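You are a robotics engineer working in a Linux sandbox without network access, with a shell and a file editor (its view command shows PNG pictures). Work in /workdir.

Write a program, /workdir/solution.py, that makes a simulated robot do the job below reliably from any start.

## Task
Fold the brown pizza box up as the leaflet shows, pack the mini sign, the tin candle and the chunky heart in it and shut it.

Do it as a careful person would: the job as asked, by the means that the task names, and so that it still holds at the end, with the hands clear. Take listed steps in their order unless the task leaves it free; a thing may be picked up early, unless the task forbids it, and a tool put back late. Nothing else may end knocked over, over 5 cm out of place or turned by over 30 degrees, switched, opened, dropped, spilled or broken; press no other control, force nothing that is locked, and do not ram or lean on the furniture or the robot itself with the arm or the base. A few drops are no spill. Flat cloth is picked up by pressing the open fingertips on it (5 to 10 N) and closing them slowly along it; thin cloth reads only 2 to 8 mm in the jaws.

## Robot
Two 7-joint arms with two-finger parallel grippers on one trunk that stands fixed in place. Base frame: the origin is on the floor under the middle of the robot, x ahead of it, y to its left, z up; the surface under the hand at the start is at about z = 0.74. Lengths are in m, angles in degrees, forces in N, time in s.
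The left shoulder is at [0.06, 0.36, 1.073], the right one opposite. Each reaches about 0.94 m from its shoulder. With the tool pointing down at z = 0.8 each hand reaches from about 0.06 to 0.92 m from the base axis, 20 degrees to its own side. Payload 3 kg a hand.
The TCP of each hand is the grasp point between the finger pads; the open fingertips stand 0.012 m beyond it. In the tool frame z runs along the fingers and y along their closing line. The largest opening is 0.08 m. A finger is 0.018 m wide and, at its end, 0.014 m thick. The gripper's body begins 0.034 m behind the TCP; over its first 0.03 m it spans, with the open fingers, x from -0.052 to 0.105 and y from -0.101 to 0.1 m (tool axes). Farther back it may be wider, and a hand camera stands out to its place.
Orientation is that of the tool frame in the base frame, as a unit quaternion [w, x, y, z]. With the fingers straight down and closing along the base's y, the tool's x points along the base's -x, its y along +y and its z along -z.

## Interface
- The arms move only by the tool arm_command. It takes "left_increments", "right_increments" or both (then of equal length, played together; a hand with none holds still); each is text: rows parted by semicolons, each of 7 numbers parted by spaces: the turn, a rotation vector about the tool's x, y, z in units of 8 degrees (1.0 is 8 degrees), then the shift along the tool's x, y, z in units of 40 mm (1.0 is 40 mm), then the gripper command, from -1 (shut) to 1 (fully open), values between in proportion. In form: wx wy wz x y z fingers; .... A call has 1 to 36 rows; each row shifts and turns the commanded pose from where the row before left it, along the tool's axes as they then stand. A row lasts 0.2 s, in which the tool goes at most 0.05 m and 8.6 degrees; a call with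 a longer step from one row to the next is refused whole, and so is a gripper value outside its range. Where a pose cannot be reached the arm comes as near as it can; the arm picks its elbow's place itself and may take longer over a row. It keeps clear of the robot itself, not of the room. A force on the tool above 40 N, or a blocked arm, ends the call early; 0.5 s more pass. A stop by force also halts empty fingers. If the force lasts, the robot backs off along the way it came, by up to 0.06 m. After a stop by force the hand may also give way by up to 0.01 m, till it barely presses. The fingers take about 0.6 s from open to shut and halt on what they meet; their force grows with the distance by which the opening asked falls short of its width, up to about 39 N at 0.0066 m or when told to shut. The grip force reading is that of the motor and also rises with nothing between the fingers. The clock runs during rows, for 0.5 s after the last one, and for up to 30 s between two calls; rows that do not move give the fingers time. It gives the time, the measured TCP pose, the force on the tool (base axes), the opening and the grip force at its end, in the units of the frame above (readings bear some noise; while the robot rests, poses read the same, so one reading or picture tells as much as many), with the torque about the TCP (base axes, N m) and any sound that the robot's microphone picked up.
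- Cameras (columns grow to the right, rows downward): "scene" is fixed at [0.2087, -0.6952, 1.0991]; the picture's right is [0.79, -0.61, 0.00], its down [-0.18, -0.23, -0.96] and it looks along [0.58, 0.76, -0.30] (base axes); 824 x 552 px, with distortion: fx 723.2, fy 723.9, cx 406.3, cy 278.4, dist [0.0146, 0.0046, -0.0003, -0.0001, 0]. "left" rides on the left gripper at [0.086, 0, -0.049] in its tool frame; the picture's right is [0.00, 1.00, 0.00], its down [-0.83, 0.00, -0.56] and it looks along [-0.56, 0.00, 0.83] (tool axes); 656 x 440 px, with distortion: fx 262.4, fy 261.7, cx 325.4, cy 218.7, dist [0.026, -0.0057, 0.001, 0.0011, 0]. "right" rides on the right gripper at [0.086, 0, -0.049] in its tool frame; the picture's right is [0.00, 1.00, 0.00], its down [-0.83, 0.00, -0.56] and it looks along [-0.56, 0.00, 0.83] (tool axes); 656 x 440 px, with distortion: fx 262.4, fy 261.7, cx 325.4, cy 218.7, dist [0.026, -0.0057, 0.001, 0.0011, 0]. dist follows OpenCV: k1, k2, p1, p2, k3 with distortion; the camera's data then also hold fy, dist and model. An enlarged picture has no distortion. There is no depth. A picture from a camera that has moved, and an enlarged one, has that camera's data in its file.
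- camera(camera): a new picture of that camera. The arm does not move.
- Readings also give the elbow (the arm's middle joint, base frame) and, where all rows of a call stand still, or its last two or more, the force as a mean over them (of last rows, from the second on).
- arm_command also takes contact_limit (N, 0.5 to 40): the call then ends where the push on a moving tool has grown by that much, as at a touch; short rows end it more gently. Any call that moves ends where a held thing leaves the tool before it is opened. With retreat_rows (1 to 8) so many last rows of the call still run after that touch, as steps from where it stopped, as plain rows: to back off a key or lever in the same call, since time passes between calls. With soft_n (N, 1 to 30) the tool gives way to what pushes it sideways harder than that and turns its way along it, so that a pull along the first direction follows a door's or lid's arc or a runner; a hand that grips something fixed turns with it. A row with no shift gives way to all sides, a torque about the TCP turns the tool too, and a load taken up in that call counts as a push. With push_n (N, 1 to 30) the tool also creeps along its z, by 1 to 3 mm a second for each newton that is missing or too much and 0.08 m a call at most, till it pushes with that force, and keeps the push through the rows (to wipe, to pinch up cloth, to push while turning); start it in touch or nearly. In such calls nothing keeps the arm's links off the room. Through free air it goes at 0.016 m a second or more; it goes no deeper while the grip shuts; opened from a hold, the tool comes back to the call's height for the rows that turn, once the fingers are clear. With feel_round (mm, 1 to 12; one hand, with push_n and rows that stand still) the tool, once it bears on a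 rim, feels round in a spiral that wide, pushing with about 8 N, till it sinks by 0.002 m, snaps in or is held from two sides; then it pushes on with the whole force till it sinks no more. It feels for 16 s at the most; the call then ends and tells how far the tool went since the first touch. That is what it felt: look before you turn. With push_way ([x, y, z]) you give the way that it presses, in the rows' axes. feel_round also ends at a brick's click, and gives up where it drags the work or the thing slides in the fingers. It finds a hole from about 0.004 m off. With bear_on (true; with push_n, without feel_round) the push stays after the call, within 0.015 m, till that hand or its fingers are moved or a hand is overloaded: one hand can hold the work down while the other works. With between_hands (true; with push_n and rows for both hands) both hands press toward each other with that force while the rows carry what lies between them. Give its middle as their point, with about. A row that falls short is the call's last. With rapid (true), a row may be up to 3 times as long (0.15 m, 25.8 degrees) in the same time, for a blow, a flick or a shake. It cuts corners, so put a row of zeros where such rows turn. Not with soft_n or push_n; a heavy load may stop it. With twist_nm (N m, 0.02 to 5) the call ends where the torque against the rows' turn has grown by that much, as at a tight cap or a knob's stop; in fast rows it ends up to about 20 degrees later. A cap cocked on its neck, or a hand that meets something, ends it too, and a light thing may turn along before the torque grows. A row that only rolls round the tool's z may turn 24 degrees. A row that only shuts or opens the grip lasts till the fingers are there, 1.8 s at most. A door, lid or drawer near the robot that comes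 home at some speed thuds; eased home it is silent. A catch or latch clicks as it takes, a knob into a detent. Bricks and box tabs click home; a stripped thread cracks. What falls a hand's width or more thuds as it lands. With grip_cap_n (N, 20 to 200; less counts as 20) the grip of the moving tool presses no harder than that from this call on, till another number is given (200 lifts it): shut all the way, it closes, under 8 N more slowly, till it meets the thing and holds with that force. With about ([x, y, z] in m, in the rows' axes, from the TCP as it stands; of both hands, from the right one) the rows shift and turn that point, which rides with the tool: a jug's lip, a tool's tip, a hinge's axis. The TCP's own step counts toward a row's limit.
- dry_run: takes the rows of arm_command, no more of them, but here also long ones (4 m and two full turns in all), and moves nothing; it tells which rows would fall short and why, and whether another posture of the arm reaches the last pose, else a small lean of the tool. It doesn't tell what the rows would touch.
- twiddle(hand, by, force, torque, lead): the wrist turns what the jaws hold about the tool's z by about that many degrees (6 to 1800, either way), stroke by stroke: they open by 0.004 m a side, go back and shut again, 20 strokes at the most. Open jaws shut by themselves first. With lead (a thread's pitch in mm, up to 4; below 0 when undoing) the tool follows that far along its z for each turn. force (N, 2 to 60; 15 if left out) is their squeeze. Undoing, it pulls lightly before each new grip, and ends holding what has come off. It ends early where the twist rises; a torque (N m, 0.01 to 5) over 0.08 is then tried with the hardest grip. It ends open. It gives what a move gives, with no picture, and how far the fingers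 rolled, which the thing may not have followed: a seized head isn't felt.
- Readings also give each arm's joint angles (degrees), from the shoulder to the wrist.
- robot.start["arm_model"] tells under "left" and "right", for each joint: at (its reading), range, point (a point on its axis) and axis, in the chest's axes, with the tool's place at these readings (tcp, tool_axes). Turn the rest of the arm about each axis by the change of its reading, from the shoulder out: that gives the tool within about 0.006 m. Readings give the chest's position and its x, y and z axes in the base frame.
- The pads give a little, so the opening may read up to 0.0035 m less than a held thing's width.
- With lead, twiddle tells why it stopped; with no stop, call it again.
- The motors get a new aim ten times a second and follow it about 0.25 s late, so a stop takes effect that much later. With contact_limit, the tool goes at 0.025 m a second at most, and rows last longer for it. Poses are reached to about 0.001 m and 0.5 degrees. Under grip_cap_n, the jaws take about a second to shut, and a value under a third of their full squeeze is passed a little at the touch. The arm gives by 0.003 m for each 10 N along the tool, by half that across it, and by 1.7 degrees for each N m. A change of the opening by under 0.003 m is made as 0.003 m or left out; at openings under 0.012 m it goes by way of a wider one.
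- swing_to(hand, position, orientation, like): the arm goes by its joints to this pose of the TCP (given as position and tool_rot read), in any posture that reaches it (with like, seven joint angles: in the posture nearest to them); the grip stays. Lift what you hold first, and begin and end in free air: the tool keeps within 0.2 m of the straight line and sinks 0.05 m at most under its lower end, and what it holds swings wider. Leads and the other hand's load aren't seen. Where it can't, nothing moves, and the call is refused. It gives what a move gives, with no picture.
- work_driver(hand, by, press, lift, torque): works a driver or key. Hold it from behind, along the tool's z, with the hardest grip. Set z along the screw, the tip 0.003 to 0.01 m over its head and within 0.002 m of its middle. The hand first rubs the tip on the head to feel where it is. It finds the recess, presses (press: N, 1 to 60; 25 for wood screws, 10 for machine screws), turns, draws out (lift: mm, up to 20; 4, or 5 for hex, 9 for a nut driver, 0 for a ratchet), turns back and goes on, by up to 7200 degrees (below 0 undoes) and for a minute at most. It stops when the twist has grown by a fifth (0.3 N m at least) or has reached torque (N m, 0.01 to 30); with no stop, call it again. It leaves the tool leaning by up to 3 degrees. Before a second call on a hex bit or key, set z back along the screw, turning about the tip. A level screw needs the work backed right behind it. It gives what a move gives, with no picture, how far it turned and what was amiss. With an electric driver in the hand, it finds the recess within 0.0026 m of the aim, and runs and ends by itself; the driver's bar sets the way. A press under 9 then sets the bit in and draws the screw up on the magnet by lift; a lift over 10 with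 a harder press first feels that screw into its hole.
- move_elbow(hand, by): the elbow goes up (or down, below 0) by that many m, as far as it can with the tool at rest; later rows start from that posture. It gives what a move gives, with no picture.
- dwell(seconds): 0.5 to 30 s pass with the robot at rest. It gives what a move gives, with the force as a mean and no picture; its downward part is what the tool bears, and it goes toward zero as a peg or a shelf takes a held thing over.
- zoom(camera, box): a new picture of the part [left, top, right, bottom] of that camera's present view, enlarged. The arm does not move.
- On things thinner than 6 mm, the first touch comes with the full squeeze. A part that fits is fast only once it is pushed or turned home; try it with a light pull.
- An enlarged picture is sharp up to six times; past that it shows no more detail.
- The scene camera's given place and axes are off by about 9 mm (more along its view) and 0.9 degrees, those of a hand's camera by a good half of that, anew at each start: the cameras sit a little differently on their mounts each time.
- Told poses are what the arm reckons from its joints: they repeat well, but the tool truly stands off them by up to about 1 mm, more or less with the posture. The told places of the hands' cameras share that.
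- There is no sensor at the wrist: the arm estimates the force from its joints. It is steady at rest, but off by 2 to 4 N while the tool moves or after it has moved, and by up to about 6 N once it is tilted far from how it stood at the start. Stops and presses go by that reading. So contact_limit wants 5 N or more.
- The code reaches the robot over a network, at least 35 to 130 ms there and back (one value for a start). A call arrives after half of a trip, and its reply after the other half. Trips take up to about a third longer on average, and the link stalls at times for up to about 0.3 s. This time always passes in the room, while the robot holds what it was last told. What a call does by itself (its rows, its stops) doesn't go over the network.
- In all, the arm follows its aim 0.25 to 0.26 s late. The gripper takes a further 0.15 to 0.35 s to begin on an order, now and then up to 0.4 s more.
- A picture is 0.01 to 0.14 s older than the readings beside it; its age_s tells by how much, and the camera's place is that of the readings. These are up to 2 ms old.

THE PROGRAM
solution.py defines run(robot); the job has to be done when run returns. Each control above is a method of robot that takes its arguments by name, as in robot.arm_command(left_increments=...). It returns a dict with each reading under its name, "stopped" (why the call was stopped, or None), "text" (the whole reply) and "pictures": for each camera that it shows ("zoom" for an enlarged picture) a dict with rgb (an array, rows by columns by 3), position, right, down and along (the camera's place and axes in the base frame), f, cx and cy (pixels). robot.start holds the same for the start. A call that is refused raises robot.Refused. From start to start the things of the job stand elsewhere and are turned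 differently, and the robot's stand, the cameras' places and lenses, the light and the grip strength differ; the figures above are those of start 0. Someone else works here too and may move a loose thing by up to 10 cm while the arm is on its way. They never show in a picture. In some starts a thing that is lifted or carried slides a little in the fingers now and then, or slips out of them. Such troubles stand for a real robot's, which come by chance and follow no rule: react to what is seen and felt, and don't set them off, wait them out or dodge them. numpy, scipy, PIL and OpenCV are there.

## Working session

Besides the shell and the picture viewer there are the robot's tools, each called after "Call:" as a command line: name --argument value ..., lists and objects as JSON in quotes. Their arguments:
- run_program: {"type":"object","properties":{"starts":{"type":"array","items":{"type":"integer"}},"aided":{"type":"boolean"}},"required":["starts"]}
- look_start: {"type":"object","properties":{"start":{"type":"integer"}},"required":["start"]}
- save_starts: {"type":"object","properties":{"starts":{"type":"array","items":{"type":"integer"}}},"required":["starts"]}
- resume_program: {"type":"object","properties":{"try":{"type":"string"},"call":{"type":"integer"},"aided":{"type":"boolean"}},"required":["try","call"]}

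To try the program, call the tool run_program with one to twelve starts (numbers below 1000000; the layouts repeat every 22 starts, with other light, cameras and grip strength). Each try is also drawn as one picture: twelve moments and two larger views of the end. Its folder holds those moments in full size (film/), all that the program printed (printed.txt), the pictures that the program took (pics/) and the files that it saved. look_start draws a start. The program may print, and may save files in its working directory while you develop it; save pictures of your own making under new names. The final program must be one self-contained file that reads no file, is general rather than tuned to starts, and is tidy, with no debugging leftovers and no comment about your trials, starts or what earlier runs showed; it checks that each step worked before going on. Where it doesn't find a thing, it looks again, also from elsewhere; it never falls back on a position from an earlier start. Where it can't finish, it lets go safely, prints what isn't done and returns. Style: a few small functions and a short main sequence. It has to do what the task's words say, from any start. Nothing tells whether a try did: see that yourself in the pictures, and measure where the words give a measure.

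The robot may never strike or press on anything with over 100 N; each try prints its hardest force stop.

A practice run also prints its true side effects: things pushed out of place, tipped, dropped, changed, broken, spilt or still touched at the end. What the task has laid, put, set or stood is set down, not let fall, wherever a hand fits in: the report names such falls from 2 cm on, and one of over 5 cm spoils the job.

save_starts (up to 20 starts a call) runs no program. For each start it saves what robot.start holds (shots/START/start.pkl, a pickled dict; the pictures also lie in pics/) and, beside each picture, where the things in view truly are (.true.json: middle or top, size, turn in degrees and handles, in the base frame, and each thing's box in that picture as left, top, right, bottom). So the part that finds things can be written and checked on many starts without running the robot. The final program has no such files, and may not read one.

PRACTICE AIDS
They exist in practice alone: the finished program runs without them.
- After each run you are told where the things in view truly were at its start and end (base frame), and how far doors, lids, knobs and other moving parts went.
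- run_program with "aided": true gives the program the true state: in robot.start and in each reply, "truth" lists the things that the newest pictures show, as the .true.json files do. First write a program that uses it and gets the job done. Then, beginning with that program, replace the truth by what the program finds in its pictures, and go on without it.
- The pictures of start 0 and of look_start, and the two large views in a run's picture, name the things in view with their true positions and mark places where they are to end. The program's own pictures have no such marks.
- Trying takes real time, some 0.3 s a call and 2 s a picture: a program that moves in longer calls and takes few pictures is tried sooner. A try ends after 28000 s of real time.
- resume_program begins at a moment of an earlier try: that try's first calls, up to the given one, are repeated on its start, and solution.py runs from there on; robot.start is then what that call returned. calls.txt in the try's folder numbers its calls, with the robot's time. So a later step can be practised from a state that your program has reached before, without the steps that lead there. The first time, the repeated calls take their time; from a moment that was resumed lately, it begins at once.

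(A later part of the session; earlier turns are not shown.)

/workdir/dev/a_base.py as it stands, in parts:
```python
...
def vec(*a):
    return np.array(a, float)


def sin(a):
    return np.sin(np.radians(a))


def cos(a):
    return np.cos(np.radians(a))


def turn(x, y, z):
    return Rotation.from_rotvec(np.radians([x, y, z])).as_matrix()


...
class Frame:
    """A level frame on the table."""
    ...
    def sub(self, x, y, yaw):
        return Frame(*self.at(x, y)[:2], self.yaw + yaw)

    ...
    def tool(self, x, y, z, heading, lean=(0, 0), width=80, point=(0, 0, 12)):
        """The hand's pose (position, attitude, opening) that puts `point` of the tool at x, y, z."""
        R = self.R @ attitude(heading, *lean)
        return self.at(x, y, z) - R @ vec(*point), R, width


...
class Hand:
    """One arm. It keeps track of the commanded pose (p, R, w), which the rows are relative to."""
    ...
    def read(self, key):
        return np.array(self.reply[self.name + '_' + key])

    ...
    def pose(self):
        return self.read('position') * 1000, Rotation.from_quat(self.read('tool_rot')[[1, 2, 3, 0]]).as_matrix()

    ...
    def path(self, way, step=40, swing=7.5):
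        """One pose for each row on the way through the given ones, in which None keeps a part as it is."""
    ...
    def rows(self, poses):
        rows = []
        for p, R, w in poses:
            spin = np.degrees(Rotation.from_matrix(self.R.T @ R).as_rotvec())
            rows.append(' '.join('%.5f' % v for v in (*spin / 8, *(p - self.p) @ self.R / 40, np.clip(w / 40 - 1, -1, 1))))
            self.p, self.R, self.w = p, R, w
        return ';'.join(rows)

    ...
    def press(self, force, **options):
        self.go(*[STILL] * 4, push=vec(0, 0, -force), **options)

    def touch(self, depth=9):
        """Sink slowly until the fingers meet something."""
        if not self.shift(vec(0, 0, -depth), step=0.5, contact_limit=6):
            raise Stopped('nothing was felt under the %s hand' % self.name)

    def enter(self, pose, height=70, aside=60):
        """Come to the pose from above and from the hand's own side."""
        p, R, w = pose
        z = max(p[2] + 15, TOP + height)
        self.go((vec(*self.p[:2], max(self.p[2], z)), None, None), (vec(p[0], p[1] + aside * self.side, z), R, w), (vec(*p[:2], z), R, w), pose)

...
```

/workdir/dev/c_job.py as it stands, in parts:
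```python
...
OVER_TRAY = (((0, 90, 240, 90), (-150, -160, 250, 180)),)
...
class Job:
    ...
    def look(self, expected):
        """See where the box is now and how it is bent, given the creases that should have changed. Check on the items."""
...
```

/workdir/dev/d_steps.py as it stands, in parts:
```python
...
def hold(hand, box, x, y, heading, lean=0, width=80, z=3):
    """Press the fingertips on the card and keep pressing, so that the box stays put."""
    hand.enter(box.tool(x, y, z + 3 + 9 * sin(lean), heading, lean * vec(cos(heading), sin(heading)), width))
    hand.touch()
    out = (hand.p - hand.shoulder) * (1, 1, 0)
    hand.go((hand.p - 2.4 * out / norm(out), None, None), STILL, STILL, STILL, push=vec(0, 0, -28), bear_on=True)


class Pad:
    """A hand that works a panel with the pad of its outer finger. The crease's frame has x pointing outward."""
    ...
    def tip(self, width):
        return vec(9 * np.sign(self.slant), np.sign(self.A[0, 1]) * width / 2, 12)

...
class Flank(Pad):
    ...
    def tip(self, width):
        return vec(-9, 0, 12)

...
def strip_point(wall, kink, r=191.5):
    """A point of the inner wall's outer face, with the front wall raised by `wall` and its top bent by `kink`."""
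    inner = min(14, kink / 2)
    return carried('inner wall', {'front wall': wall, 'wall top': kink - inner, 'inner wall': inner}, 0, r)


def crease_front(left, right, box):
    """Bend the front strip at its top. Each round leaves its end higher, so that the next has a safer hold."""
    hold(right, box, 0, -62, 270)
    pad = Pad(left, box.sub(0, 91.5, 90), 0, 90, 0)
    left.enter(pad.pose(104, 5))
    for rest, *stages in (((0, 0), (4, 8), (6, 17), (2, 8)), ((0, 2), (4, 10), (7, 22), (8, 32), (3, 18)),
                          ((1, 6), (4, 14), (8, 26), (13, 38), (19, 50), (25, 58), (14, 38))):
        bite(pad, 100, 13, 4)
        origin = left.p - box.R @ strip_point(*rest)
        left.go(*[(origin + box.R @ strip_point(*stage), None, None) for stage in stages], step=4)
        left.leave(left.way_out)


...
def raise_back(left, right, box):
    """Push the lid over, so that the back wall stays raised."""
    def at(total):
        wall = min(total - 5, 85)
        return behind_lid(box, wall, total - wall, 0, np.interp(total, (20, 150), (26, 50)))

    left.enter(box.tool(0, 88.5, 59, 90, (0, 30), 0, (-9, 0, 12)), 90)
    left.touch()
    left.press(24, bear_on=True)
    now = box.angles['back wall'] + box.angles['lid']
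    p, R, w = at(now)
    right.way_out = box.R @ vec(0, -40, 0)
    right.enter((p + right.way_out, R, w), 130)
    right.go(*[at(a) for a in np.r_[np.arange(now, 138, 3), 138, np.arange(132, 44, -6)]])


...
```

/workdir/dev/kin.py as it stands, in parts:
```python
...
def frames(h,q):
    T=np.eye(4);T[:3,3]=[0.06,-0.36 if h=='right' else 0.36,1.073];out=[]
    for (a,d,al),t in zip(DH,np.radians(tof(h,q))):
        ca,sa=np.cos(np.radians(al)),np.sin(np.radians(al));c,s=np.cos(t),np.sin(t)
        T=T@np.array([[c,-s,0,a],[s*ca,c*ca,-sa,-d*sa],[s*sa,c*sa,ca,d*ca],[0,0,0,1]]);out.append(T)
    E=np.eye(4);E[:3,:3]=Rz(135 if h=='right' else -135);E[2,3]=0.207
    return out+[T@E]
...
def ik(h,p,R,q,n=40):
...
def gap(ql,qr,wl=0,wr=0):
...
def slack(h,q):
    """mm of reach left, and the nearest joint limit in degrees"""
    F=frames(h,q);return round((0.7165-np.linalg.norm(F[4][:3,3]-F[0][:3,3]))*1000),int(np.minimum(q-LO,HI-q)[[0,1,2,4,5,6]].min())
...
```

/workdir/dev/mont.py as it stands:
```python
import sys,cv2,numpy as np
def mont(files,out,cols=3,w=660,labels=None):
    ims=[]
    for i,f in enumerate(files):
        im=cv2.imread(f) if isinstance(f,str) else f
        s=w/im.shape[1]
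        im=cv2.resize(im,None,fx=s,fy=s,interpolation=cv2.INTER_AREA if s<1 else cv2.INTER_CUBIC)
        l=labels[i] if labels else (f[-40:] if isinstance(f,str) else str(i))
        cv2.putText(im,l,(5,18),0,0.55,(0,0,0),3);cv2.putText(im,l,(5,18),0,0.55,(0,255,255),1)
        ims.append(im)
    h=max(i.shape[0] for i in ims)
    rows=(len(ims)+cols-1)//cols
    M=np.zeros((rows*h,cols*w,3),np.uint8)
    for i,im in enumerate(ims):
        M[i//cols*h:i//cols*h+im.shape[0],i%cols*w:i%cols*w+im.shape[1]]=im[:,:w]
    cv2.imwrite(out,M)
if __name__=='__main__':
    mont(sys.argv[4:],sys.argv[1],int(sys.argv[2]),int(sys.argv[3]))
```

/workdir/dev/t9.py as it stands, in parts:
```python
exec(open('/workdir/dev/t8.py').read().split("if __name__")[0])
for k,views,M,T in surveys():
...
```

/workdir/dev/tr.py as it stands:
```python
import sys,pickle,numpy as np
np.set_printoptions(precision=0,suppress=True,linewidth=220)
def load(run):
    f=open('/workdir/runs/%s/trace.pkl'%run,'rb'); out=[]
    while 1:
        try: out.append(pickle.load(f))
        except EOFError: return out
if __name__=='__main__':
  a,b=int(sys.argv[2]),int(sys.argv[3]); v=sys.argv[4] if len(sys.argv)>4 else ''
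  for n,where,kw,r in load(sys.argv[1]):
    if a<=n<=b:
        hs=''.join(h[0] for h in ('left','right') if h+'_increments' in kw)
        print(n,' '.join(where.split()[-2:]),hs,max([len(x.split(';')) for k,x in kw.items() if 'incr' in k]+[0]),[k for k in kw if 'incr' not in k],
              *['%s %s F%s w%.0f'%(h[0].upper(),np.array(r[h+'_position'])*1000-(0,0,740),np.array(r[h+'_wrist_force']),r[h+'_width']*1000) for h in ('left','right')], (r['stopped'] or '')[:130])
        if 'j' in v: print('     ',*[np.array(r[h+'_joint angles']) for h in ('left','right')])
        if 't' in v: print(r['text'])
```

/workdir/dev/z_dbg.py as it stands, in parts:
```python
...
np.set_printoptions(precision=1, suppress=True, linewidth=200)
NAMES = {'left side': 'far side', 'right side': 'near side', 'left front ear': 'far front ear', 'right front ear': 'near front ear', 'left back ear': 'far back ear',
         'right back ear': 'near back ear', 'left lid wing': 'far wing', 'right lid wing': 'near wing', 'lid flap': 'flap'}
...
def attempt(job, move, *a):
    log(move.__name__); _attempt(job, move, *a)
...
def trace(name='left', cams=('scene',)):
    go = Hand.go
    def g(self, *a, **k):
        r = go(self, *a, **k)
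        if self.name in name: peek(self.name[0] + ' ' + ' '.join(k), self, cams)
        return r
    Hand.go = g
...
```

Call:
resume_program --try "100_start3" --call 107 --aided true

```text
start 3: the program ran to its end; ended at 208 s after 3 calls; force stops 1, the hardest at 40 N; side effects: shipper is still touched; picture: runs/102_start3/film.png
truly, at the start (base frame, m): brown pizza box middle [0.686, 0.124, 0.741], turned -177.0 degrees; mini sign middle [0.883, -0.27, 0.751], turned 90.0 degrees; brown pizza box inside top [0.686, 0.123, 0.743], turned -177.0 degrees; tin candle middle [0.52, -0.265, 0.756], turned -45.0 degrees; chunky heart middle [0.555, 0.321, 0.75], turned -93.0 degrees; brown pizza box lid flap middle [0.705, -0.207, 0.741], turned to 0.0 degrees (shut 90.0, open 0.0); brown pizza box right lid wing middle [0.598, -0.111, 0.741], turned to 0.0 degrees (shut 90.0, open 0.0); brown pizza box right front ear middle [0.569, 0.235, 0.741], turned to -0.0 degrees (shut 90.0, open 0.0); brown pizza box right side middle [0.575, 0.118, 0.741], turned to 0.0 degrees (shut 90.0, open 0.0); brown pizza box lid middle [0.699, -0.102, 0.741], turned to 0.0 degrees (shut 90.0, open 0.0); brown pizza box front wall middle [0.679, 0.24, 0.741], turned to -0.0 degrees (shut 90.0, open 0.0); brown pizza box wall top middle [0.677, 0.267, 0.741], turned to -0.0 degrees (shut 90.0, open 0.0); brown pizza box inner wall middle [0.676, 0.294, 0.741], turned to 0.0 degrees (shut 90.0, open 0.0); brown pizza box right back ear middle [0.582, 0.003, 0.741], turned to 0.0 degrees (shut 90.0, open 0.0); tea towel middle [0.608, -0.557, 0.757], its own corners [[0.734, -0.555, 0.742], [0.639, -0.547, 0.741], [0.485, -0.625, 0.741], [0.557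, -0.515, 0.755]], 19% lying open; brown pizza box left lid wing middle [0.8, -0.099, 0.741], turned to 0.0 degrees (shut 90.0, open 0.0)
truly, at the end (base frame, m): brown pizza box middle [0.567, 0.115, 0.741], turned -174.0 degrees; mini sign middle [0.883, -0.27, 0.751], turned 90.0 degrees; brown pizza box inside top [0.567, 0.113, 0.743], turned -174.0 degrees; chunky heart middle [0.62, 0.389, 0.75], turned -112.0 degrees; brown pizza box right back ear middle [0.472, -0.012, 0.751], turned to 0.3 degrees (shut 90.0, open 0.0); brown pizza box front wall middle [0.554, 0.23, 0.742], turned to 0.8 degrees (shut 90.0, open 0.0); brown pizza box right side middle [0.459, 0.102, 0.751], turned to 22.6 degrees (shut 90.0, open 0.0); brown pizza box wall top middle [0.551, 0.257, 0.742], turned to -0.0 degrees (shut 90.0, open 0.0); brown pizza box left side middle [0.66, 0.125, 0.765], turned to 73.4 degrees (shut 90.0, open 0.0); brown pizza box left front ear middle [0.65, 0.242, 0.764], turned to -6.7 degrees (shut 90.0, open 0.0); brown pizza box inner wall middle [0.548, 0.284, 0.743], turned to -0.0 degrees (shut 90.0, open 0.0); brown pizza box back wall middle [0.58, 0.0, 0.742], turned to 0.0 degrees (shut 90.0, open 0.0); brown pizza box right front ear middle [0.446, 0.219, 0.751], turned to 0.1 degrees (shut 90.0, open 0.0); brown pizza box right lid wing middle [0.493, -0.125, 0.742], turned to 0.3 degrees (shut 90.0, open 0.0); brown pizza box left back ear middle [0.676, 0.011, 0.764], turned to -6.7 degrees (shut 90.0, open 0.0); brown pizza box lid middle [0.592, -0.11, 0.742], turned to -0.0 degrees (shut 90.0, open 0.0)
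truly, parts that move: brown pizza box lid flap turns from 90 (shut) to 0 (open) degrees: 0 at the start, 0 to 0.2 on the way, 0.2 at the end; brown pizza box right lid wing turns from 90 (shut) to 0 (open) degrees: 0 at the start, 0 to 0.3 on the way, 0.3 at the end; brown pizza box right front ear turns from 90 (shut) to 0 (open) degrees: -0 at the start, -0 to 0.1 on the way, 0.1 at the end; brown pizza box right side turns from 90 (shut) to 0 (open) degrees: 0 at the start, -0.1 to 22.6 on the way, 22.6 at the end; brown pizza box lid turns from 90 (shut) to 0 (open) degrees: 0 at the start, -0.1 to 0 on the way, -0 at the end; brown pizza box front wall turns from 90 (shut) to 0 (open) degrees: -0 at the start, -0 to 0.8 on the way, 0.8 at the end; brown pizza box wall top turns from 90 (shut) to 0 (open) degrees: -0 at the start, -0 to -0 on the way, -0 at the end; brown pizza box inner wall turns from 90 (shut) to 0 (open) degrees: 0 at the start, 0 to 0 on the way, -0 at the end
time: 208.1
left_position: [0.5706, 0.1663, 0.7553]
left_tool_rot: [0.001, 0.695, 0.719, -0.001]
left_wrist_force: [-1.3, -4.6, 2.9]
left_torque: [0.7, 0.01, -0.04]
left_width: 0.08
left_finger_force: 0.1
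left_joint angles: [32.2, 34.1, -9.7, 125.1, 15.4, 21.7, -78.3]
left_elbow: [0.2739, 0.2422, 1.2889]
right_position: [0.4708, 0.0344, 0.7936]
right_tool_rot: [-0.243, 0.717, -0.654, 0.0]
right_wrist_force: [0.4, 0.5, -2.1]
right_torque: [0.0, -0.06, -0.08]
right_width: 0.064
right_finger_force: 0.1
right_joint angles: [34.1, 33.0, 12.1, 135.9, 14.4, -16.9, -67.5]
right_elbow: [0.249, -0.211, 1.2939]
right joints allow a turn about the tool's z of: [90.0, -20.0]
chest position: [-0.0001, 0.0001, 1.073]
chest axes: [[1.0, 0.0, 0.0001], [0.0, 1.0, 0.0001], [-0.0001, -0.0001, 1.0]]
stops so far: 1, the hardest at 40 N
stopped in row 12 (left hand): the force on the tool passed its limit at 40 N (the readings are from after the stop); the commanded pose is now the measured one
103/0s    now | ns=23 fs=73 ffe=-7 fbe=-7 | [567.  114.8   6.3] | tip [-78.3 -71.1  43. ] F [ 0.4  0.5 -2.1] w 64.0
```

```bash
cd /workdir; sh dev/build res 100_start1 142 <<'E'
def go(job):
    attempt(job, crease_front)
E
```

```text
(no output)
```

Call:
resume_program --try "100_start1" --call 142 --aided true

```text
start 1: the program ran to its end; ended at 363 s after 22 calls; force stops 0; side effects: none; picture: runs/103_start1/film.png
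truly, at the start (base frame, m): brown pizza box middle [0.655, 0.013, 0.741], turned 151.0 degrees; mini sign middle [0.562, -0.413, 0.751], turned 77.0 degrees; brown pizza box inside top [0.655, 0.011, 0.743], turned 151.0 degrees; tin candle middle [0.686, -0.428, 0.756], turned 11.0 degrees; chunky heart middle [0.795, 0.261, 0.75], turned -158.0 degrees; brown pizza box front wall middle [0.712, 0.113, 0.741], turned to -0.0 degrees (shut 90.0, open 0.0); brown pizza box wall top middle [0.726, 0.137, 0.741], turned to -0.0 degrees (shut 90.0, open 0.0); brown pizza box inner wall middle [0.739, 0.161, 0.741], turned to 0.0 degrees (shut 90.0, open 0.0); brown pizza box right front ear middle [0.617, 0.169, 0.741], turned to -0.0 degrees (shut 90.0, open 0.0); brown pizza box lid flap middle [0.492, -0.277, 0.741], turned to 0.0 degrees (shut 90.0, open 0.0); brown pizza box right side middle [0.559, 0.067, 0.741], turned to 0.0 degrees (shut 90.0, open 0.0); brown pizza box left front ear middle [0.809, 0.06, 0.741], turned to -0.0 degrees (shut 90.0, open 0.0); brown pizza box left lid wing middle [0.63, -0.237, 0.741], turned to 0.0 degrees (shut 90.0, open 0.0); brown pizza box left side middle [0.752, -0.042, 0.741], turned to 0.0 degrees (shut 90.0, open 0.0); brown pizza box lid middle [0.544, -0.184, 0.741], turned to -0.0 degrees (shut 90.0, open 0.0); brown pizza box back wall middle [0.598, -0.088, 0.741], turned to -0.0 degrees (shut 90.0, open 0.0)
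truly, at the end (base frame, m): brown pizza box middle [0.602, 0.104, 0.741], turned -180.0 degrees; mini sign middle [0.562, -0.413, 0.751], turned 77.0 degrees; brown pizza box inside top [0.602, 0.102, 0.743], turned -180.0 degrees; tin candle middle [0.686, -0.428, 0.756], turned 11.0 degrees; chunky heart middle [0.795, 0.261, 0.75], turned -158.0 degrees; brown pizza box inner wall middle [0.602, 0.271, 0.757], turned to 0.3 degrees (shut 90.0, open 0.0); brown pizza box wall top middle [0.602, 0.246, 0.746], turned to 20.5 degrees (shut 90.0, open 0.0); brown pizza box right front ear middle [0.534, 0.201, 0.773], turned to 71.9 degrees (shut 90.0, open 0.0); brown pizza box left front ear middle [0.67, 0.202, 0.773], turned to 70.2 degrees (shut 90.0, open 0.0); brown pizza box front wall middle [0.602, 0.219, 0.743], turned to 3.8 degrees (shut 90.0, open 0.0); brown pizza box back wall middle [0.603, -0.012, 0.741], turned to -0.0 degrees (shut 90.0, open 0.0); brown pizza box right side middle [0.508, 0.104, 0.764], turned to 71.7 degrees (shut 90.0, open 0.0); brown pizza box left side middle [0.696, 0.104, 0.764], turned to 71.8 degrees (shut 90.0, open 0.0); brown pizza box right back ear middle [0.505, -0.011, 0.763], turned to -8.5 degrees (shut 90.0, open 0.0); brown pizza box left back ear middle [0.7, -0.011, 0.763], turned to -6.7 degrees (shut 90.0, open 0.0); brown pizza box lid middle [0.603, -0.123, 0.741], turned to -0.0 degrees (shut 90.0, open 0.0)
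truly, parts that move: brown pizza box front wall turns from 90 (shut) to 0 (open) degrees: -0 at the start, -0 to 19.7 on the way, 3.8 at the end; brown pizza box wall top turns from 90 (shut) to 0 (open) degrees: -0 at the start, -0 to 43.3 on the way, 20.5 at the end; brown pizza box inner wall turns from 90 (shut) to 0 (open) degrees: 0 at the start, 0 to 9.4 on the way, 0.3 at the end; brown pizza box right front ear turns from 90 (shut) to 0 (open) degrees: -0 at the start, -21.1 to 72.3 on the way, 71.9 at the end; brown pizza box lid flap turns from 90 (shut) to 0 (open) degrees: 0 at the start, 0 to 0.1 on the way, 0.1 at the end; brown pizza box right side turns from 90 (shut) to 0 (open) degrees: 0 at the start, 0 to 144.8 on the way, 71.7 at the end; brown pizza box left front ear turns from 90 (shut) to 0 (open) degrees: -0 at the start, -17.7 to 70.5 on the way, 70.2 at the end; brown pizza box left lid wing turns from 90 (shut) to 0 (open) degrees: 0 at the start, 0 to 0.2 on the way, 0.2 at the end
142/0s crease_front
161/358s   STOP stopped in row 25 (right hand): the arm was blocked (forearm on the other arm); the commanded pose is now the measured one
```

```bash
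cd /workdir; python3 dev/tr.py 103_start1 142 170 j | cut -c1-230
```

```text
143 _run_module_as_main:203 _run_code:88 lr 3 [] L [609. 372. 241.] F[-1.  0. -1.] w80 R [ 613. -298.  243.] F[1. 0. 2.] w80 
      [ 11.   6. -13. 125.   2.  49. -92.] [ 24.   8. -18. 123.   3.  50. -86.]
144 hold:850 enter:245 r 14 [] L [609. 372. 241.] F[ 1.  2. -0.] w80 R [599.  49.  18.] F[1. 1. 2.] w80 
      [ 11.   6. -12. 125.   2.  49. -92.] [ 46.  49.  -9.  94.  11.  38. -60.]
145 touch:238 shift:228 r 18 ['contact_limit'] L [609. 372. 241.] F[ 1.  2. -1.] w80 R [600.  49.  15.] F[1. 1. 2.] w80 stopped in row 13 (right hand): the force on the tool changed by as much as was asked; the commanded pose now 
      [ 11.   6. -13. 125.   2.  49. -92.] [ 45.  49.  -9.  94.  11.  38. -60.]
146 crease_front:985 hold:853 r 4 ['bear_on', 'push_n', 'push_way'] L [609. 372. 242.] F[ 1.  2. -1.] w80 R [600.  49.  15.] F[-5. -4. 27.] w80 
      [ 11.   6. -13. 125.   2.  49. -92.] [ 45.  49.  -9.  94.  11.  37. -60.]
147 crease_front:987 enter:245 l 18 [] L [599. 268.  20.] F[0. 2. 0.] w80 R [600.  49.  15.] F[-5. -2. 30.] w80 
      [ 23.  34. -12. 125.  25.  23.  -9.] [ 45.  49.  -9.  94.  11.  37. -60.]
148 crease_front:990 bite:895 l 1 [] L [599. 268.  20.] F[0. 2. 0.] w80 R [600.  49.  15.] F[-4. -2. 28.] w80 
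      [ 23.  34. -12. 125.  25.  23.  -9.] [ 45.  49.  -9.  94.  11.  37. -60.]
149 touch:238 shift:228 l 18 ['contact_limit'] L [599. 267.  15.] F[1. 1. 2.] w80 R [600.  49.  15.] F[-3. -1. 28.] w80 stopped in row 18 (left hand): the force on the tool changed by as much as was asked; the commanded pose now l
      [ 23.  35. -12. 125.  25.  22.  -8.] [ 45.  49.  -9.  94.  11.  37. -60.]
150 crease_front:990 bite:900 l 7 ['push_n', 'push_way'] L [599. 263.  14.] F[-3. 11.  8.] w80 R [600.  49.  15.] F[-3. -2. 28.] w80 
      [ 24.  35. -12. 124.  24.  23.  -7.] [ 45.  49.  -9.  94.  11.  37. -60.]
151 _run_code:88 crease_front:992 l 11 [] L [599. 262.  22.] F[ 1. 12.  1.] w80 R [600.  49.  15.] F[-4. -3. 29.] w80 
      [ 24.  34. -12. 125.  24.  23.  -7.] [ 45.  49.  -9.  94.  11.  37. -60.]
152 crease_front:993 leave:249 l 2 [] L [599. 282.  22.] F[-0.  0. -1.] w80 R [600.  49.  15.] F[-3. -2. 28.] w80 
      [ 21.  33. -11. 125.  24.  23. -10.] [ 45.  49.  -9.  94.  11.  37. -60.]
153 crease_front:990 bite:895 l 1 [] L [599. 268.  19.] F[ 2. -0. -1.] w80 R [600.  49.  15.] F[-3. -2. 28.] w80 
      [ 23.  34. -11. 125.  24.  23.  -9.] [ 45.  49.  -9.  94.  11.  37. -60.]
154 touch:238 shift:228 l 18 ['contact_limit'] L [598. 267.  15.] F[ 0.  1. -1.] w80 R [600.  49.  15.] F[-3. -2. 28.] w80 stopped in row 12 (left hand): the force on the tool changed by as much as was asked; the commanded pose no
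      [ 23.  34. -11. 125.  24.  22.  -8.] [ 45.  49.  -9.  94.  11.  37. -60.]
155 crease_front:990 bite:900 l 7 ['push_n', 'push_way'] L [599. 263.  14.] F[ 0. 13.  7.] w80 R [600.  49.  15.] F[-2. -2. 28.] w80 
      [ 24.  35. -12. 124.  23.  22.  -6.] [ 45.  49.  -9.  94.  11.  37. -60.]
156 _run_code:88 crease_front:992 l 17 [] L [599. 259.  31.] F[ 1. 10.  3.] w80 R [600.  49.  15.] F[-2. -3. 28.] w80 
      [ 24.  32. -12. 125.  22.  24.  -6.] [ 45.  49.  -9.  94.  11.  37. -60.]
157 crease_front:993 leave:249 l 2 [] L [598. 279.  30.] F[-0.  2. -2.] w80 R [600.  49.  15.] F[-2. -3. 28.] w80 
      [ 22.  32. -12. 126.  23.  24.  -9.] [ 45.  49.  -9.  94.  11.  37. -60.]
158 crease_front:990 bite:895 l 1 [] L [599. 267.  19.] F[ 3.  2. -2.] w80 R [600.  49.  15.] F[-2. -2. 28.] w80 
      [ 22.  34. -11. 125.  23.  23.  -8.] [ 45.  49.  -9.  94.  11.  37. -60.]
159 touch:238 shift:228 l 18 ['contact_limit'] L [599. 267.  15.] F[0. 0. 1.] w80 R [600.  49.  15.] F[-2. -3. 28.] w80 stopped in row 11 (left hand): the force on the tool changed by as much as was asked; the commanded pose now l
      [ 22.  35. -11. 124.  23.  23.  -8.] [ 45.  49.  -9.  94.  11.  37. -60.]
160 crease_front:990 bite:900 l 7 ['push_n', 'push_way'] L [600. 262.  14.] F[ 0. 11.  6.] w80 R [601.  49.  15.] F[-2. -3. 28.] w80 
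      [ 24.  35. -11. 124.  23.  22.  -6.] [ 45.  49.  -9.  94.  11.  37. -60.]
161 _run_code:88 crease_front:992 l 33 [] L [601. 219.  77.] F[ 1.  4. -1.] w80 R [602.  48.  16.] F[-2. -0.  7.] w80 stopped in row 25 (right hand): the arm was blocked (forearm on the other arm); the commanded pose is now the me
      [ 29.  27. -14. 125.  19.  29.   1.] [ 45.  49.  -9.  94.  11.  38. -60.]
162 let_go:637 leave:249 l 2 [] L [600. 243.  77.] F[ 2. -0. -2.] w80 R [602.  48.  15.] F[ 0. -0.  4.] w80 
      [ 27.  26. -14. 126.  19.  28.  -1.] [ 45.  49.  -9.  94.  11.  38. -60.]
163 let_go:639 leave:249 l 4 [] L [601. 244. 130.] F[ 1.  1. -2.] w80 R [602.  48.  15.] F[0. 0. 4.] w80 
      [ 29.  19. -17. 127.  15.  34.   2.] [ 45.  49.  -9.  94.  11.  38. -60.]
164 let_go:639 leave:249 r 6 [] L [601. 243. 130.] F[ 1.  1. -2.] w80 R [601.  48. 130.] F[-0. -0.  0.] w80 
      [ 29.  19. -17. 127.  15.  34.   2.] [ 45.  36.  -9.  97.   8.  47. -58.]
```

```bash
cd /workdir; sed -n 1,27p dev/kin.py; cat > dev/gaps.py <<'E'
"""arm-to-arm gap and reach slack along traced calls:  gaps.py RUN [limit]"""
import sys; sys.path.insert(0,'/workdir/dev')
import numpy as np, kin
from tr import load
from scipy.spatial.transform import Rotation as Rot
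H=('left','right')
def replay(run,a=0,b=9999):
    prev=None
    for n,where,kw,r in load(run):
        if prev and a<=n<=b and any(h+'_increments' in kw for h in H):
            qs={}
            for h in H:
                q0,q1=np.array(prev[h+'_joint angles']),np.array(r[h+'_joint angles'])
                if h+'_increments' not in kw: qs[h]=[(q0,prev[h+'_width'])]; continue
                T=kin.frames(h,q0)[7];p,R=T[:3,3].copy(),T[:3,:3].copy(); rows=np.array([x.split() for x in kw[h+'_increments'].split(';')],float); out=[]; q=q0
                if r['stopped']: rows=rows[:int(r['stopped'].split('row ')[1].split()[0])] if 'row ' in r['stopped'] else rows
                for i,x in enumerate(rows):
                    p=p+R@x[3:6]*.04; R=R@Rot.from_rotvec(np.radians(x[:3]*8)).as_matrix()
                    q,e=kin.ik(h,p,R,q,10); out.append(q)
                d=q1-out[-1]
                qs[h]=[(q+d*(i+1)/len(out),(x[6]+1)*.04) for i,(q,x) in enumerate(zip(out,rows))]
            N=max(map(len,qs.values())); G=[]
            for i in range(N):
                (ql,wl),(qr,wr)=(qs[h][min(i,len(qs[h])-1)] for h in H)
                G.append((kin.gap(ql,qr,wl,wr),i+1))
            yield n,where,min(G),N,[min(kin.slack(h,q) for q,_ in qs[h]) for h in H],r
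        prev=r
if __name__=='__main__':
    lim=float(sys.argv[2]) if len(sys.argv)>2 else 25; best={}
    for n,where,g,N,sl,r in replay(sys.argv[1]):
        if g[0][0]<lim or r['stopped'] and 'asked' not in r['stopped']: print(n,' '.join(w.split(':')[0] for w in where.split()[-3:]),g,N,sl,(r['stopped'] or '')[:90] if 'asked' not in (r['stopped'] or '') else '')
E
python3 dev/gaps.py 103_start1 40; python3 dev/gaps.py 101_start3 40
```

```text
"""Offline arm model (own approximation of a Panda pair) for reach and clearance studies."""
import numpy as np, mujoco
from scipy.spatial.transform import Rotation as Rot
from lib0 import Rx,Ry,Rz,DOWN,box_at
DH=[(0,0,0),(0,0,-90),(0,0.316,90),(0.0825,0,90),(-0.0825,0.384,-90),(0,0,90),(0.088,0,90)]
LO=np.array([-164,-99,-164,6,-164,-33,-209.]);HI=np.array([164,99,164,174,164,179,119.])
def tof(h,q):
    s=1 if h=='right' else -1
    return np.array([s*q[0],q[1],s*q[2],-q[3],s*q[4],180-q[5],s*(q[6]+45)])
def frames(h,q):
    T=np.eye(4);T[:3,3]=[0.06,-0.36 if h=='right' else 0.36,1.073];out=[]
    for (a,d,al),t in zip(DH,np.radians(tof(h,q))):
        ca,sa=np.cos(np.radians(al)),np.sin(np.radians(al));c,s=np.cos(t),np.sin(t)
        T=T@np.array([[c,-s,0,a],[s*ca,c*ca,-sa,-d*sa],[s*sa,c*sa,ca,d*ca],[0,0,0,1]]);out.append(T)
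    E=np.eye(4);E[:3,:3]=Rz(135 if h=='right' else -135);E[2,3]=0.207
    return out+[T@E]
def jac(h,F):
    s=1 if h=='right' else -1; sg=[s,1,s,-1,s,-1,s]; p=F[7][:3,3]
    return np.array([np.r_[np.cross(F[i][:3,2],p-F[i][:3,3]),F[i][:3,2]]*sg[i] for i in range(7)]).T
Q0={'left':np.array([13.8,-5.4,5,137,0.7,48.4,18.4]),'right':np.array([4.6,2.9,5.1,118.1,-0.3,59,9.8])}
def ik(h,p,R,q,n=40):
    q=q.copy()
    for _ in range(n):
        F=frames(h,q);e=np.r_[p-F[7][:3,3],0.3*Rot.from_matrix(R@F[7][:3,:3].T).as_rotvec()]
        if np.linalg.norm(e)<2e-4: break
        J=jac(h,F);J[3:]*=0.3
        d=np.degrees(J.T@np.linalg.solve(J@J.T+2e-4*np.eye(6),e)); d*=min(1,8/np.abs(d).max())
147 _run_code crease_front enter ((-12, 'wrist5', 'wrist5'), 18) 18 [(241, 56), (116, 49)] 
148 _run_code crease_front bite ((-12, 'wrist5', 'wrist5'), 1) 1 [(242, 56), (116, 49)] 
149 bite touch shift ((-12, 'wrist5', 'wrist5'), 1) 18 [(241, 55), (116, 49)] 
150 _run_code crease_front bite ((-16, 'wrist5', 'wrist5'), 7) 7 [(240, 55), (116, 49)] 
151 _run_module_as_main _run_code crease_front ((-16, 'wrist5', 'wrist5'), 6) 11 [(241, 55), (116, 49)] 
152 _run_code crease_front leave ((1, 'wrist5', 'wrist5'), 2) 2 [(245, 55), (116, 49)] 
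153 _run_code crease_front bite ((-9, 'wrist5', 'wrist5'), 1) 1 [(242, 55), (116, 49)] 
154 bite touch shift ((-10, 'wrist5', 'wrist5'), 3) 12 [(242, 55), (116, 49)] 
155 _run_code crease_front bite ((-15, 'wrist5', 'wrist5'), 7) 7 [(240, 55), (116, 49)] 
156 _run_module_as_main _run_code crease_front ((-21, 'wrist5', 'wrist5'), 11) 17 [(241, 55), (116, 49)] 
157 _run_code crease_front leave ((0, 'wrist5', 'wrist5'), 2) 2 [(247, 57), (116, 49)] 
158 _run_code crease_front bite ((-10, 'wrist5', 'wrist5'), 1) 1 [(242, 56), (116, 49)] 
159 bite touch shift ((-10, 'wrist5', 'wrist5'), 1) 11 [(240, 55), (116, 49)] 
160 _run_code crease_front bite ((-15, 'wrist5', 'wrist5'), 7) 7 [(240, 55), (116, 49)] 
161 _run_module_as_main _run_code crease_front ((-25, 'wrist5', 'wrist5'), 13) 25 [(241, 55), (116, 49)] stopped in row 25 (right hand): the arm was blocked (forearm on the other arm); the comman
162 _run_code let_go leave ((-13, 'wrist5', 'wrist5'), 2) 2 [(249, 61), (116, 49)] 
163 _run_code let_go leave ((0, 'wrist5', 'wrist5'), 1) 4 [(251, 63), (116, 49)] 
164 _run_code let_go leave ((-15, 'wrist5', 'wrist5'), 3) 6 [(253, 67), (120, 52)] 
108 fold_near_side bend enter ((-17, 'wrist5', 'block'), 12) 14 [(245, 54), (290, 78)] 
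112 _run_code fold_near_side bend ((7, 'wrist5', 'block'), 13) 24 [(244, 54), (262, 17)] 
114 _run_code fold_near_side bend ((11, 'wrist5', 'block'), 6) 7 [(244, 54), (262, 17)] 
116 _run_code let_go leave ((15, 'wrist5', 'block'), 1) 2 [(244, 54), (310, 14)] 
118 _run_code let_go leave ((-9, 'wrist5', 'block'), 3) 4 [(244, 54), (316, 16)] 
119 _run_code let_go leave ((3, 'wrist5', 'block'), 1) 6 [(249, 56), (322, 20)] 
```

```bash
cd /workdir; cat > dev/g2.py <<'E'
exec(open('/workdir/dev/off2.py').read())
import kin
QS={'left':np.array([11,6,-13,125,2,49,-92.]),'right':np.array([24,8,-18,123,3,50,-86.])}
def solve(h,pose,q=None):
    p,R,w=pose; H=Hand.__new__(Hand); H.side=1 if h=='left' else -1
    q=QS[h] if q is None else q
    T=kin.frames(h,q)[7]; H.p,H.R,H.w=T[:3,3]*1000,T[:3,:3],w
    for a,b,_ in H.path([pose],60,15): q,e=kin.ik(h,a/1000,b,q,12)
    return q
def G(pl,pr):
    ql,qr=solve('left',pl),solve('right',pr)
    return kin.gap(ql,qr,pl[2]/1000,pr[2]/1000)
def holder(B,x,y,heading,lean=0,width=80,z=3): return B.tool(x,y,z+9*sin(lean),heading,lean*vec(cos(heading),sin(heading)),width)
E
python3 - <<'E'
exec(open('/workdir/dev/g2.py').read())
for xl,sl,xr,yr,lr in ((0,0,0,-62,0),(15,0,-15,-62,0),(15,0,-15,-72,0),(15,0,-15,-72,5),(0,-10,0,-62,0),(0,10,0,-62,0),(-15,0,15,-62,0),(0,0,0,-72,5)):
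  print(xl,sl,xr,yr,lr,end=': ')
  for edge in (455,505,555):
    B=Frame(edge+95,110,0); pr=holder(B,xr,yr,270,lr)
    for (wall,kink,lean) in ((0,0,3),(8,32,3),(25,58,20)):
        _,y,z=strip_point(wall,kink)
        print(G(B.tool(xl,y,z,180,(-sl,lean),80,(0,40,12)),pr)[0],end=' ')
    print('| roll',G(B.tool(0,110,42.5,180,(0,18),40,(0,20,12)),pr)[0],end=' || ')
  print()
print('near side')
for (hx,hy,hh,hl,v,sl) in ((20,55,90,0,80,20),(20,62,90,0,80,20),(20,55,90,8,80,20),(20,55,90,15,80,20),(20,55,90,0,80,25),(20,55,110,12,80,20)):
  print(hx,hy,hh,hl,v,sl,end=': ')
  for edge in (455,505,555):
    B=Frame(edge+95,110,0); pl=holder(B,hx,hy,hh,hl)
    class H: way_out=0
    pad=Pad(H,B.sub(-86.6,0,180),v,90,sl)
    print(*[G(pl,pad.pose(48*cos(a),48*sin(a)-8,a,True)) for a in (66,100)],G(pl,pad.pose(48*cos(150),48*sin(150),150,True))[0],end=' | ')
  print()
E
```

```text
0 0 0 -62 0: -11 -10 38 | roll 17 || -14 -17 42 | roll 21 || -16 -21 45 | roll 21 || 
15 0 -15 -62 0: 14 11 31 | roll 11 || 8 7 34 | roll 16 || 3 3 37 | roll 20 || 
15 0 -15 -72 0: 18 15 40 | roll 20 || 12 10 44 | roll 25 || 6 6 47 | roll 29 || 
15 0 -15 -72 5: 15 10 66 | roll 42 || 9 5 69 | roll 39 || 4 2 70 | roll 31 || 
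0 -10 0 -62 0: 18 20 40 | roll 17 || 13 16 42 | roll 21 || 8 13 44 | roll 21 || 
0 10 0 -62 0: -17 -15 32 | roll 17 || -17 -20 39 | roll 21 || -17 -23 38 | roll 21 || 
-15 0 15 -62 0: -7 -10 46 | roll 23 || -10 -15 44 | roll 17 || -12 -19 40 | roll 10 || 
0 0 0 -72 5: 7 6 70 | roll 35 || 5 2 63 | roll 27 || 5 -1 58 | roll 20 || 
near side
20 55 90 0 80 20: (17, 'wrist5', 'block') (19, 'wrist5', 'block') 0 | (15, 'wrist5', 'block') (18, 'wrist5', 'block') 0 | (14, 'wrist5', 'block') (16, 'wrist5', 'block') 2 | 
20 62 90 0 80 20: (21, 'wrist5', 'block') (22, 'wrist5', 'block') 2 | (19, 'wrist5', 'block') (19, 'wrist5', 'block') 2 | (17, 'wrist5', 'block') (18, 'wrist5', 'block') 4 | 
20 55 90 8 80 20: (35, 'wrist5', 'block') (32, 'wrist5', 'link7') 26 | (35, 'wrist5', 'block') (33, 'wrist5', 'block') 24 | (35, 'wrist5', 'block') (33, 'wrist5', 'block') 23 | 
20 55 90 15 80 20: (43, 'wrist5', 'body') (45, 'wrist5', 'body') 47 | (47, 'wrist5', 'body') (49, 'wrist5', 'body') 49 | (50, 'wrist5', 'body') (51, 'wrist5', 'link7') 48 | 
20 55 90 0 80 25: (11, 'wrist5', 'wrist5') (-1, 'wrist5', 'wrist5') -30 | (13, 'fore2', 'wrist5') (4, 'wrist5', 'wrist5') -29 | (14, 'fore2', 'wrist5') (7, 'fore2', 'wrist5') -23 | 
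20 55 110 12 80 20: (33, 'wrist5', 'body') (29, 'wrist5', 'link7') 31 | (34, 'wrist5', 'link7') (30, 'wrist5', 'link7') 27 | (35, 'wrist5', 'link7') (32, 'wrist5', 'link7') 24 | 
```

```bash
cd /workdir; sh dev/build res 100_start3 100 <<'E'
def go(job):
    _play = play
    def slow(paths, **o):
        if list(paths) == [job.right] and len(paths[job.right]) == 24:
            P = paths[job.right]
            for i in range(0, 24, 2): _play({job.right: P[i:i+2]}, **o)
        else: return _play(paths, **o)
    globals()['play'] = slow
    attempt(job, fold_near_side)
E
```

```text
(no output)
```

Call:
resume_program --try "100_start3" --call 100 --aided true

```text
start 3: the program ran to its end; ended at 225 s after 22 calls; force stops 0; side effects: none; picture: runs/104_start3/film.png
truly, at the start (base frame, m): brown pizza box middle [0.686, 0.124, 0.741], turned -177.0 degrees; mini sign middle [0.883, -0.27, 0.751], turned 90.0 degrees; brown pizza box inside top [0.686, 0.123, 0.743], turned -177.0 degrees; tin candle middle [0.52, -0.265, 0.756], turned -45.0 degrees; chunky heart middle [0.555, 0.321, 0.75], turned -93.0 degrees; brown pizza box lid flap middle [0.705, -0.207, 0.741], turned to 0.0 degrees (shut 90.0, open 0.0); brown pizza box right lid wing middle [0.598, -0.111, 0.741], turned to 0.0 degrees (shut 90.0, open 0.0); brown pizza box right front ear middle [0.569, 0.235, 0.741], turned to -0.0 degrees (shut 90.0, open 0.0); brown pizza box right side middle [0.575, 0.118, 0.741], turned to 0.0 degrees (shut 90.0, open 0.0); brown pizza box lid middle [0.699, -0.102, 0.741], turned to 0.0 degrees (shut 90.0, open 0.0); brown pizza box front wall middle [0.679, 0.24, 0.741], turned to -0.0 degrees (shut 90.0, open 0.0);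 brown pizza box wall top middle [0.677, 0.267, 0.741], turned to -0.0 degrees (shut 90.0, open 0.0); brown pizza box inner wall middle [0.676, 0.294, 0.741], turned to 0.0 degrees (shut 90.0, open 0.0); brown pizza box right back ear middle [0.582, 0.003, 0.741], turned to 0.0 degrees (shut 90.0, open 0.0); tea towel middle [0.608, -0.557, 0.757], its own corners [[0.734, -0.555, 0.742], [0.639, -0.547, 0.741], [0.485, -0.625, 0.741], [0.557, -0.515, 0.755]], 19% lying open; brown pizza box left lid wing middle [0.8, -0.099, 0.741], turned to 0.0 degrees (shut 90.0, open 0.0)
truly, at the end (base frame, m): brown pizza box middle [0.552, 0.11, 0.741], turned -178.0 degrees; mini sign middle [0.883, -0.27, 0.751], turned 90.0 degrees; brown pizza box inside top [0.553, 0.109, 0.743], turned -178.0 degrees; tin candle middle [0.521, -0.359, 0.756], turned -45.0 degrees; chunky heart middle [0.62, 0.389, 0.75], turned -112.0 degrees; brown pizza box right back ear middle [0.46, -0.008, 0.764], turned to -12.2 degrees (shut 90.0, open 0.0); brown pizza box right side middle [0.461, 0.107, 0.765], turned to 77.0 degrees (shut 90.0, open 0.0); brown pizza box front wall middle [0.548, 0.226, 0.742], turned to 0.1 degrees (shut 90.0, open 0.0); brown pizza box left side middle [0.646, 0.114, 0.765], turned to 73.7 degrees (shut 90.0, open 0.0); brown pizza box left front ear middle [0.644, 0.231, 0.764], turned to -6.7 degrees (shut 90.0, open 0.0); brown pizza box wall top middle [0.547, 0.253, 0.742], turned to -0.0 degrees (shut 90.0, open 0.0); brown pizza box back wall middle [0.557, -0.005, 0.742], turned to 0.1 degrees (shut 90.0, open 0.0); brown pizza box right front ear middle [0.45, 0.223, 0.764], turned to -12.2 degrees (shut 90.0, open 0.0); brown pizza box inner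 wall middle [0.546, 0.28, 0.742], turned to -0.0 degrees (shut 90.0, open 0.0); brown pizza box right lid wing middle [0.461, -0.123, 0.742], turned to 0.3 degrees (shut 90.0, open 0.0); brown pizza box lid middle [0.561, -0.116, 0.742], turned to -0.1 degrees (shut 90.0, open 0.0)
truly, parts that move: brown pizza box lid flap turns from 90 (shut) to 0 (open) degrees: 0 at the start, 0 to 0.2 on the way, 0.2 at the end; brown pizza box right lid wing turns from 90 (shut) to 0 (open) degrees: 0 at the start, 0 to 0.3 on the way, 0.3 at the end; brown pizza box right front ear turns from 90 (shut) to 0 (open) degrees: -0 at the start, -27.5 to 0.1 on the way, -12.2 at the end; brown pizza box right side turns from 90 (shut) to 0 (open) degrees: 0 at the start, -0.2 to 146.9 on the way, 77 at the end; brown pizza box lid turns from 90 (shut) to 0 (open) degrees: 0 at the start, -0.1 to 0 on the way, -0.1 at the end; brown pizza box front wall turns from 90 (shut) to 0 (open) degrees: -0 at the start, -0 to 0.1 on the way, 0.1 at the end; brown pizza box wall top turns from 90 (shut) to 0 (open) degrees: -0 at the start, -0 to -0 on the way, -0 at the end; brown pizza box inner wall turns from 90 (shut) to 0 (open) degrees: 0 at the start, 0 to 0 on the way, -0 at the end
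100/0s fold_near_side
121/222s   STOP the right hand fell short [array([ 3.3, -1.3, -0.4]), array([0., 0., 0.])]
```

```bash
cd /workdir; python3 dev/tr.py 104_start3 104 125 | cut -c1-180
```

```text
104 hold:853 slow:1394 l 4 ['bear_on', 'push_n', 'push_way'] L [570. 168.  15.] F[-2.  0. 28.] w80 R [ 562. -300.  243.] F[-1.  1. -1.] w80 
105 enter:245 slow:1394 r 14 [] L [570. 168.  15.] F[-2.  0. 28.] w80 R [443.  34.  15.] F[-0. -2. -0.] w80 
106 bend:937 slow:1394 r 2 [] L [570. 168.  15.] F[-2.  0. 28.] w80 R [456.  34.  15.] F[-6. -1.  0.] w80 
107 bend:942 slow:1393 r 2 [] L [570. 168.  15.] F[-1.  0. 27.] w80 R [457.  33.  24.] F[-5. -1. -4.] w80 
108 bend:942 slow:1393 r 2 [] L [570. 167.  15.] F[-2.  0. 28.] w80 R [459.  33.  32.] F[-4. -2. -5.] w80 
109 bend:942 slow:1393 r 2 [] L [570. 167.  15.] F[-2.  0. 27.] w80 R [463.  33.  40.] F[-5. -1. -4.] w80 
110 bend:942 slow:1393 r 2 [] L [570. 167.  15.] F[-2.  0. 28.] w80 R [468.  33.  47.] F[-4. -2. -5.] w80 
111 bend:942 slow:1393 r 2 [] L [570. 167.  15.] F[-2.  0. 28.] w80 R [470.  34.  54.] F[-4.  1. -4.] w76 
112 bend:942 slow:1393 r 2 [] L [571. 167.  15.] F[-1. -0. 27.] w80 R [476.  34.  62.] F[-2. -2. -4.] w65 
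113 bend:942 slow:1393 r 2 [] L [571. 167.  15.] F[-0. -1. 27.] w80 R [481.  34.  63.] F[-4. -0. -2.] w55 
114 bend:942 slow:1393 r 2 [] L [571. 167.  15.] F[-1. -0. 27.] w80 R [488.  34.  63.] F[-4. -1.  2.] w46 
115 bend:942 slow:1393 r 2 [] L [571. 167.  15.] F[-1. -0. 27.] w80 R [500.  35.  60.] F[-4.  2.  0.] w46 
116 bend:942 slow:1393 r 2 [] L [571. 167.  15.] F[-0. -0. 27.] w80 R [509.  35.  54.] F[-4. -2.  4.] w45 
117 bend:942 slow:1393 r 2 [] L [571. 167.  15.] F[-0. -0. 27.] w80 R [515.  36.  49.] F[-9. -3. 12.] w45 
118 bend:942 slow:1393 r 2 [] L [571. 167.  15.] F[ 0. -0. 26.] w80 R [517.  36.  46.] F[-8. -2. 16.] w45 
119 bend:943 slow:1394 r 7 [] L [571. 167.  15.] F[ 0. -1. 26.] w80 R [480.  34.  64.] F[ 1.  0. -0.] w56 
120 leave:249 slow:1394 r 2 [] L [571. 167.  15.] F[-0. -0. 27.] w80 R [456.  33.  64.] F[-0.  0. -0.] w56 
121 leave:249 slow:1394 r 4 [] L [571. 167.  15.] F[-0.  0. 26.] w80 R [456.  34. 107.] F[-0. -0. -1.] w56 
122 leave:249 slow:1394 l 6 [] L [567. 168. 116.] F[ 1. -3.  0.] w80 R [456.  34. 107.] F[-0.  1.  0.] w56 
```

```bash
cd /workdir; python3 - <<'E'
def sub(f,a,b,n=1):
    s=open(f).read(); assert s.count(a)==n,(f,a,s.count(a)); open(f,'w').write(s.replace(a,b))
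S='dev/d_steps.py'
sub(S,"hold(right, box, 0, -62, 270)","hold(right, box, 0, -70, 270)",2)
sub(S,"pad = Pad(left, box.sub(0, 91.5, 90), 0, 90, 0)","pad = Pad(left, box.sub(0, 91.5, 90), -6, 90, -6)")
sub(S,"""        origin = left.p - box.R @ strip_point(*rest)
        left.go(*[(origin + box.R @ strip_point(*stage), None, None) for stage in stages], step=4)
""","""        origin = left.p + left.R @ pad.tip(80) - box.R @ strip_point(*rest)
        leans = [box.R @ turn(-0.6 * wall, 0, 0) @ box.R.T @ left.R for wall, _ in stages]
        left.go(*[(origin + box.R @ strip_point(*stage) - R @ pad.tip(80), R, None) for stage, R in zip(stages, leans)], step=4)
""")
sub(S,"""    left.enter(box.tool(0, 88.5, 59, 90, (0, 30), 0, (-9, 0, 12)), 90)
    left.touch()
    left.press(24, bear_on=True)""","""    left.enter(box.tool(0, 86.5, 60, 90, (0, 30), 0, (-9, 0, 12)), 90)
    left.touch(14)
    left.press(20, bear_on=True)""")
E
sh dev/build res 100_start1 294 <<'E'
def go(job):
    job.stances = OVER_TRAY
    trace('left right')
    attempt(job, raise_back)
    job.look({'back wall': 41, 'lid': 22})
E
```

```text
(no output)
```

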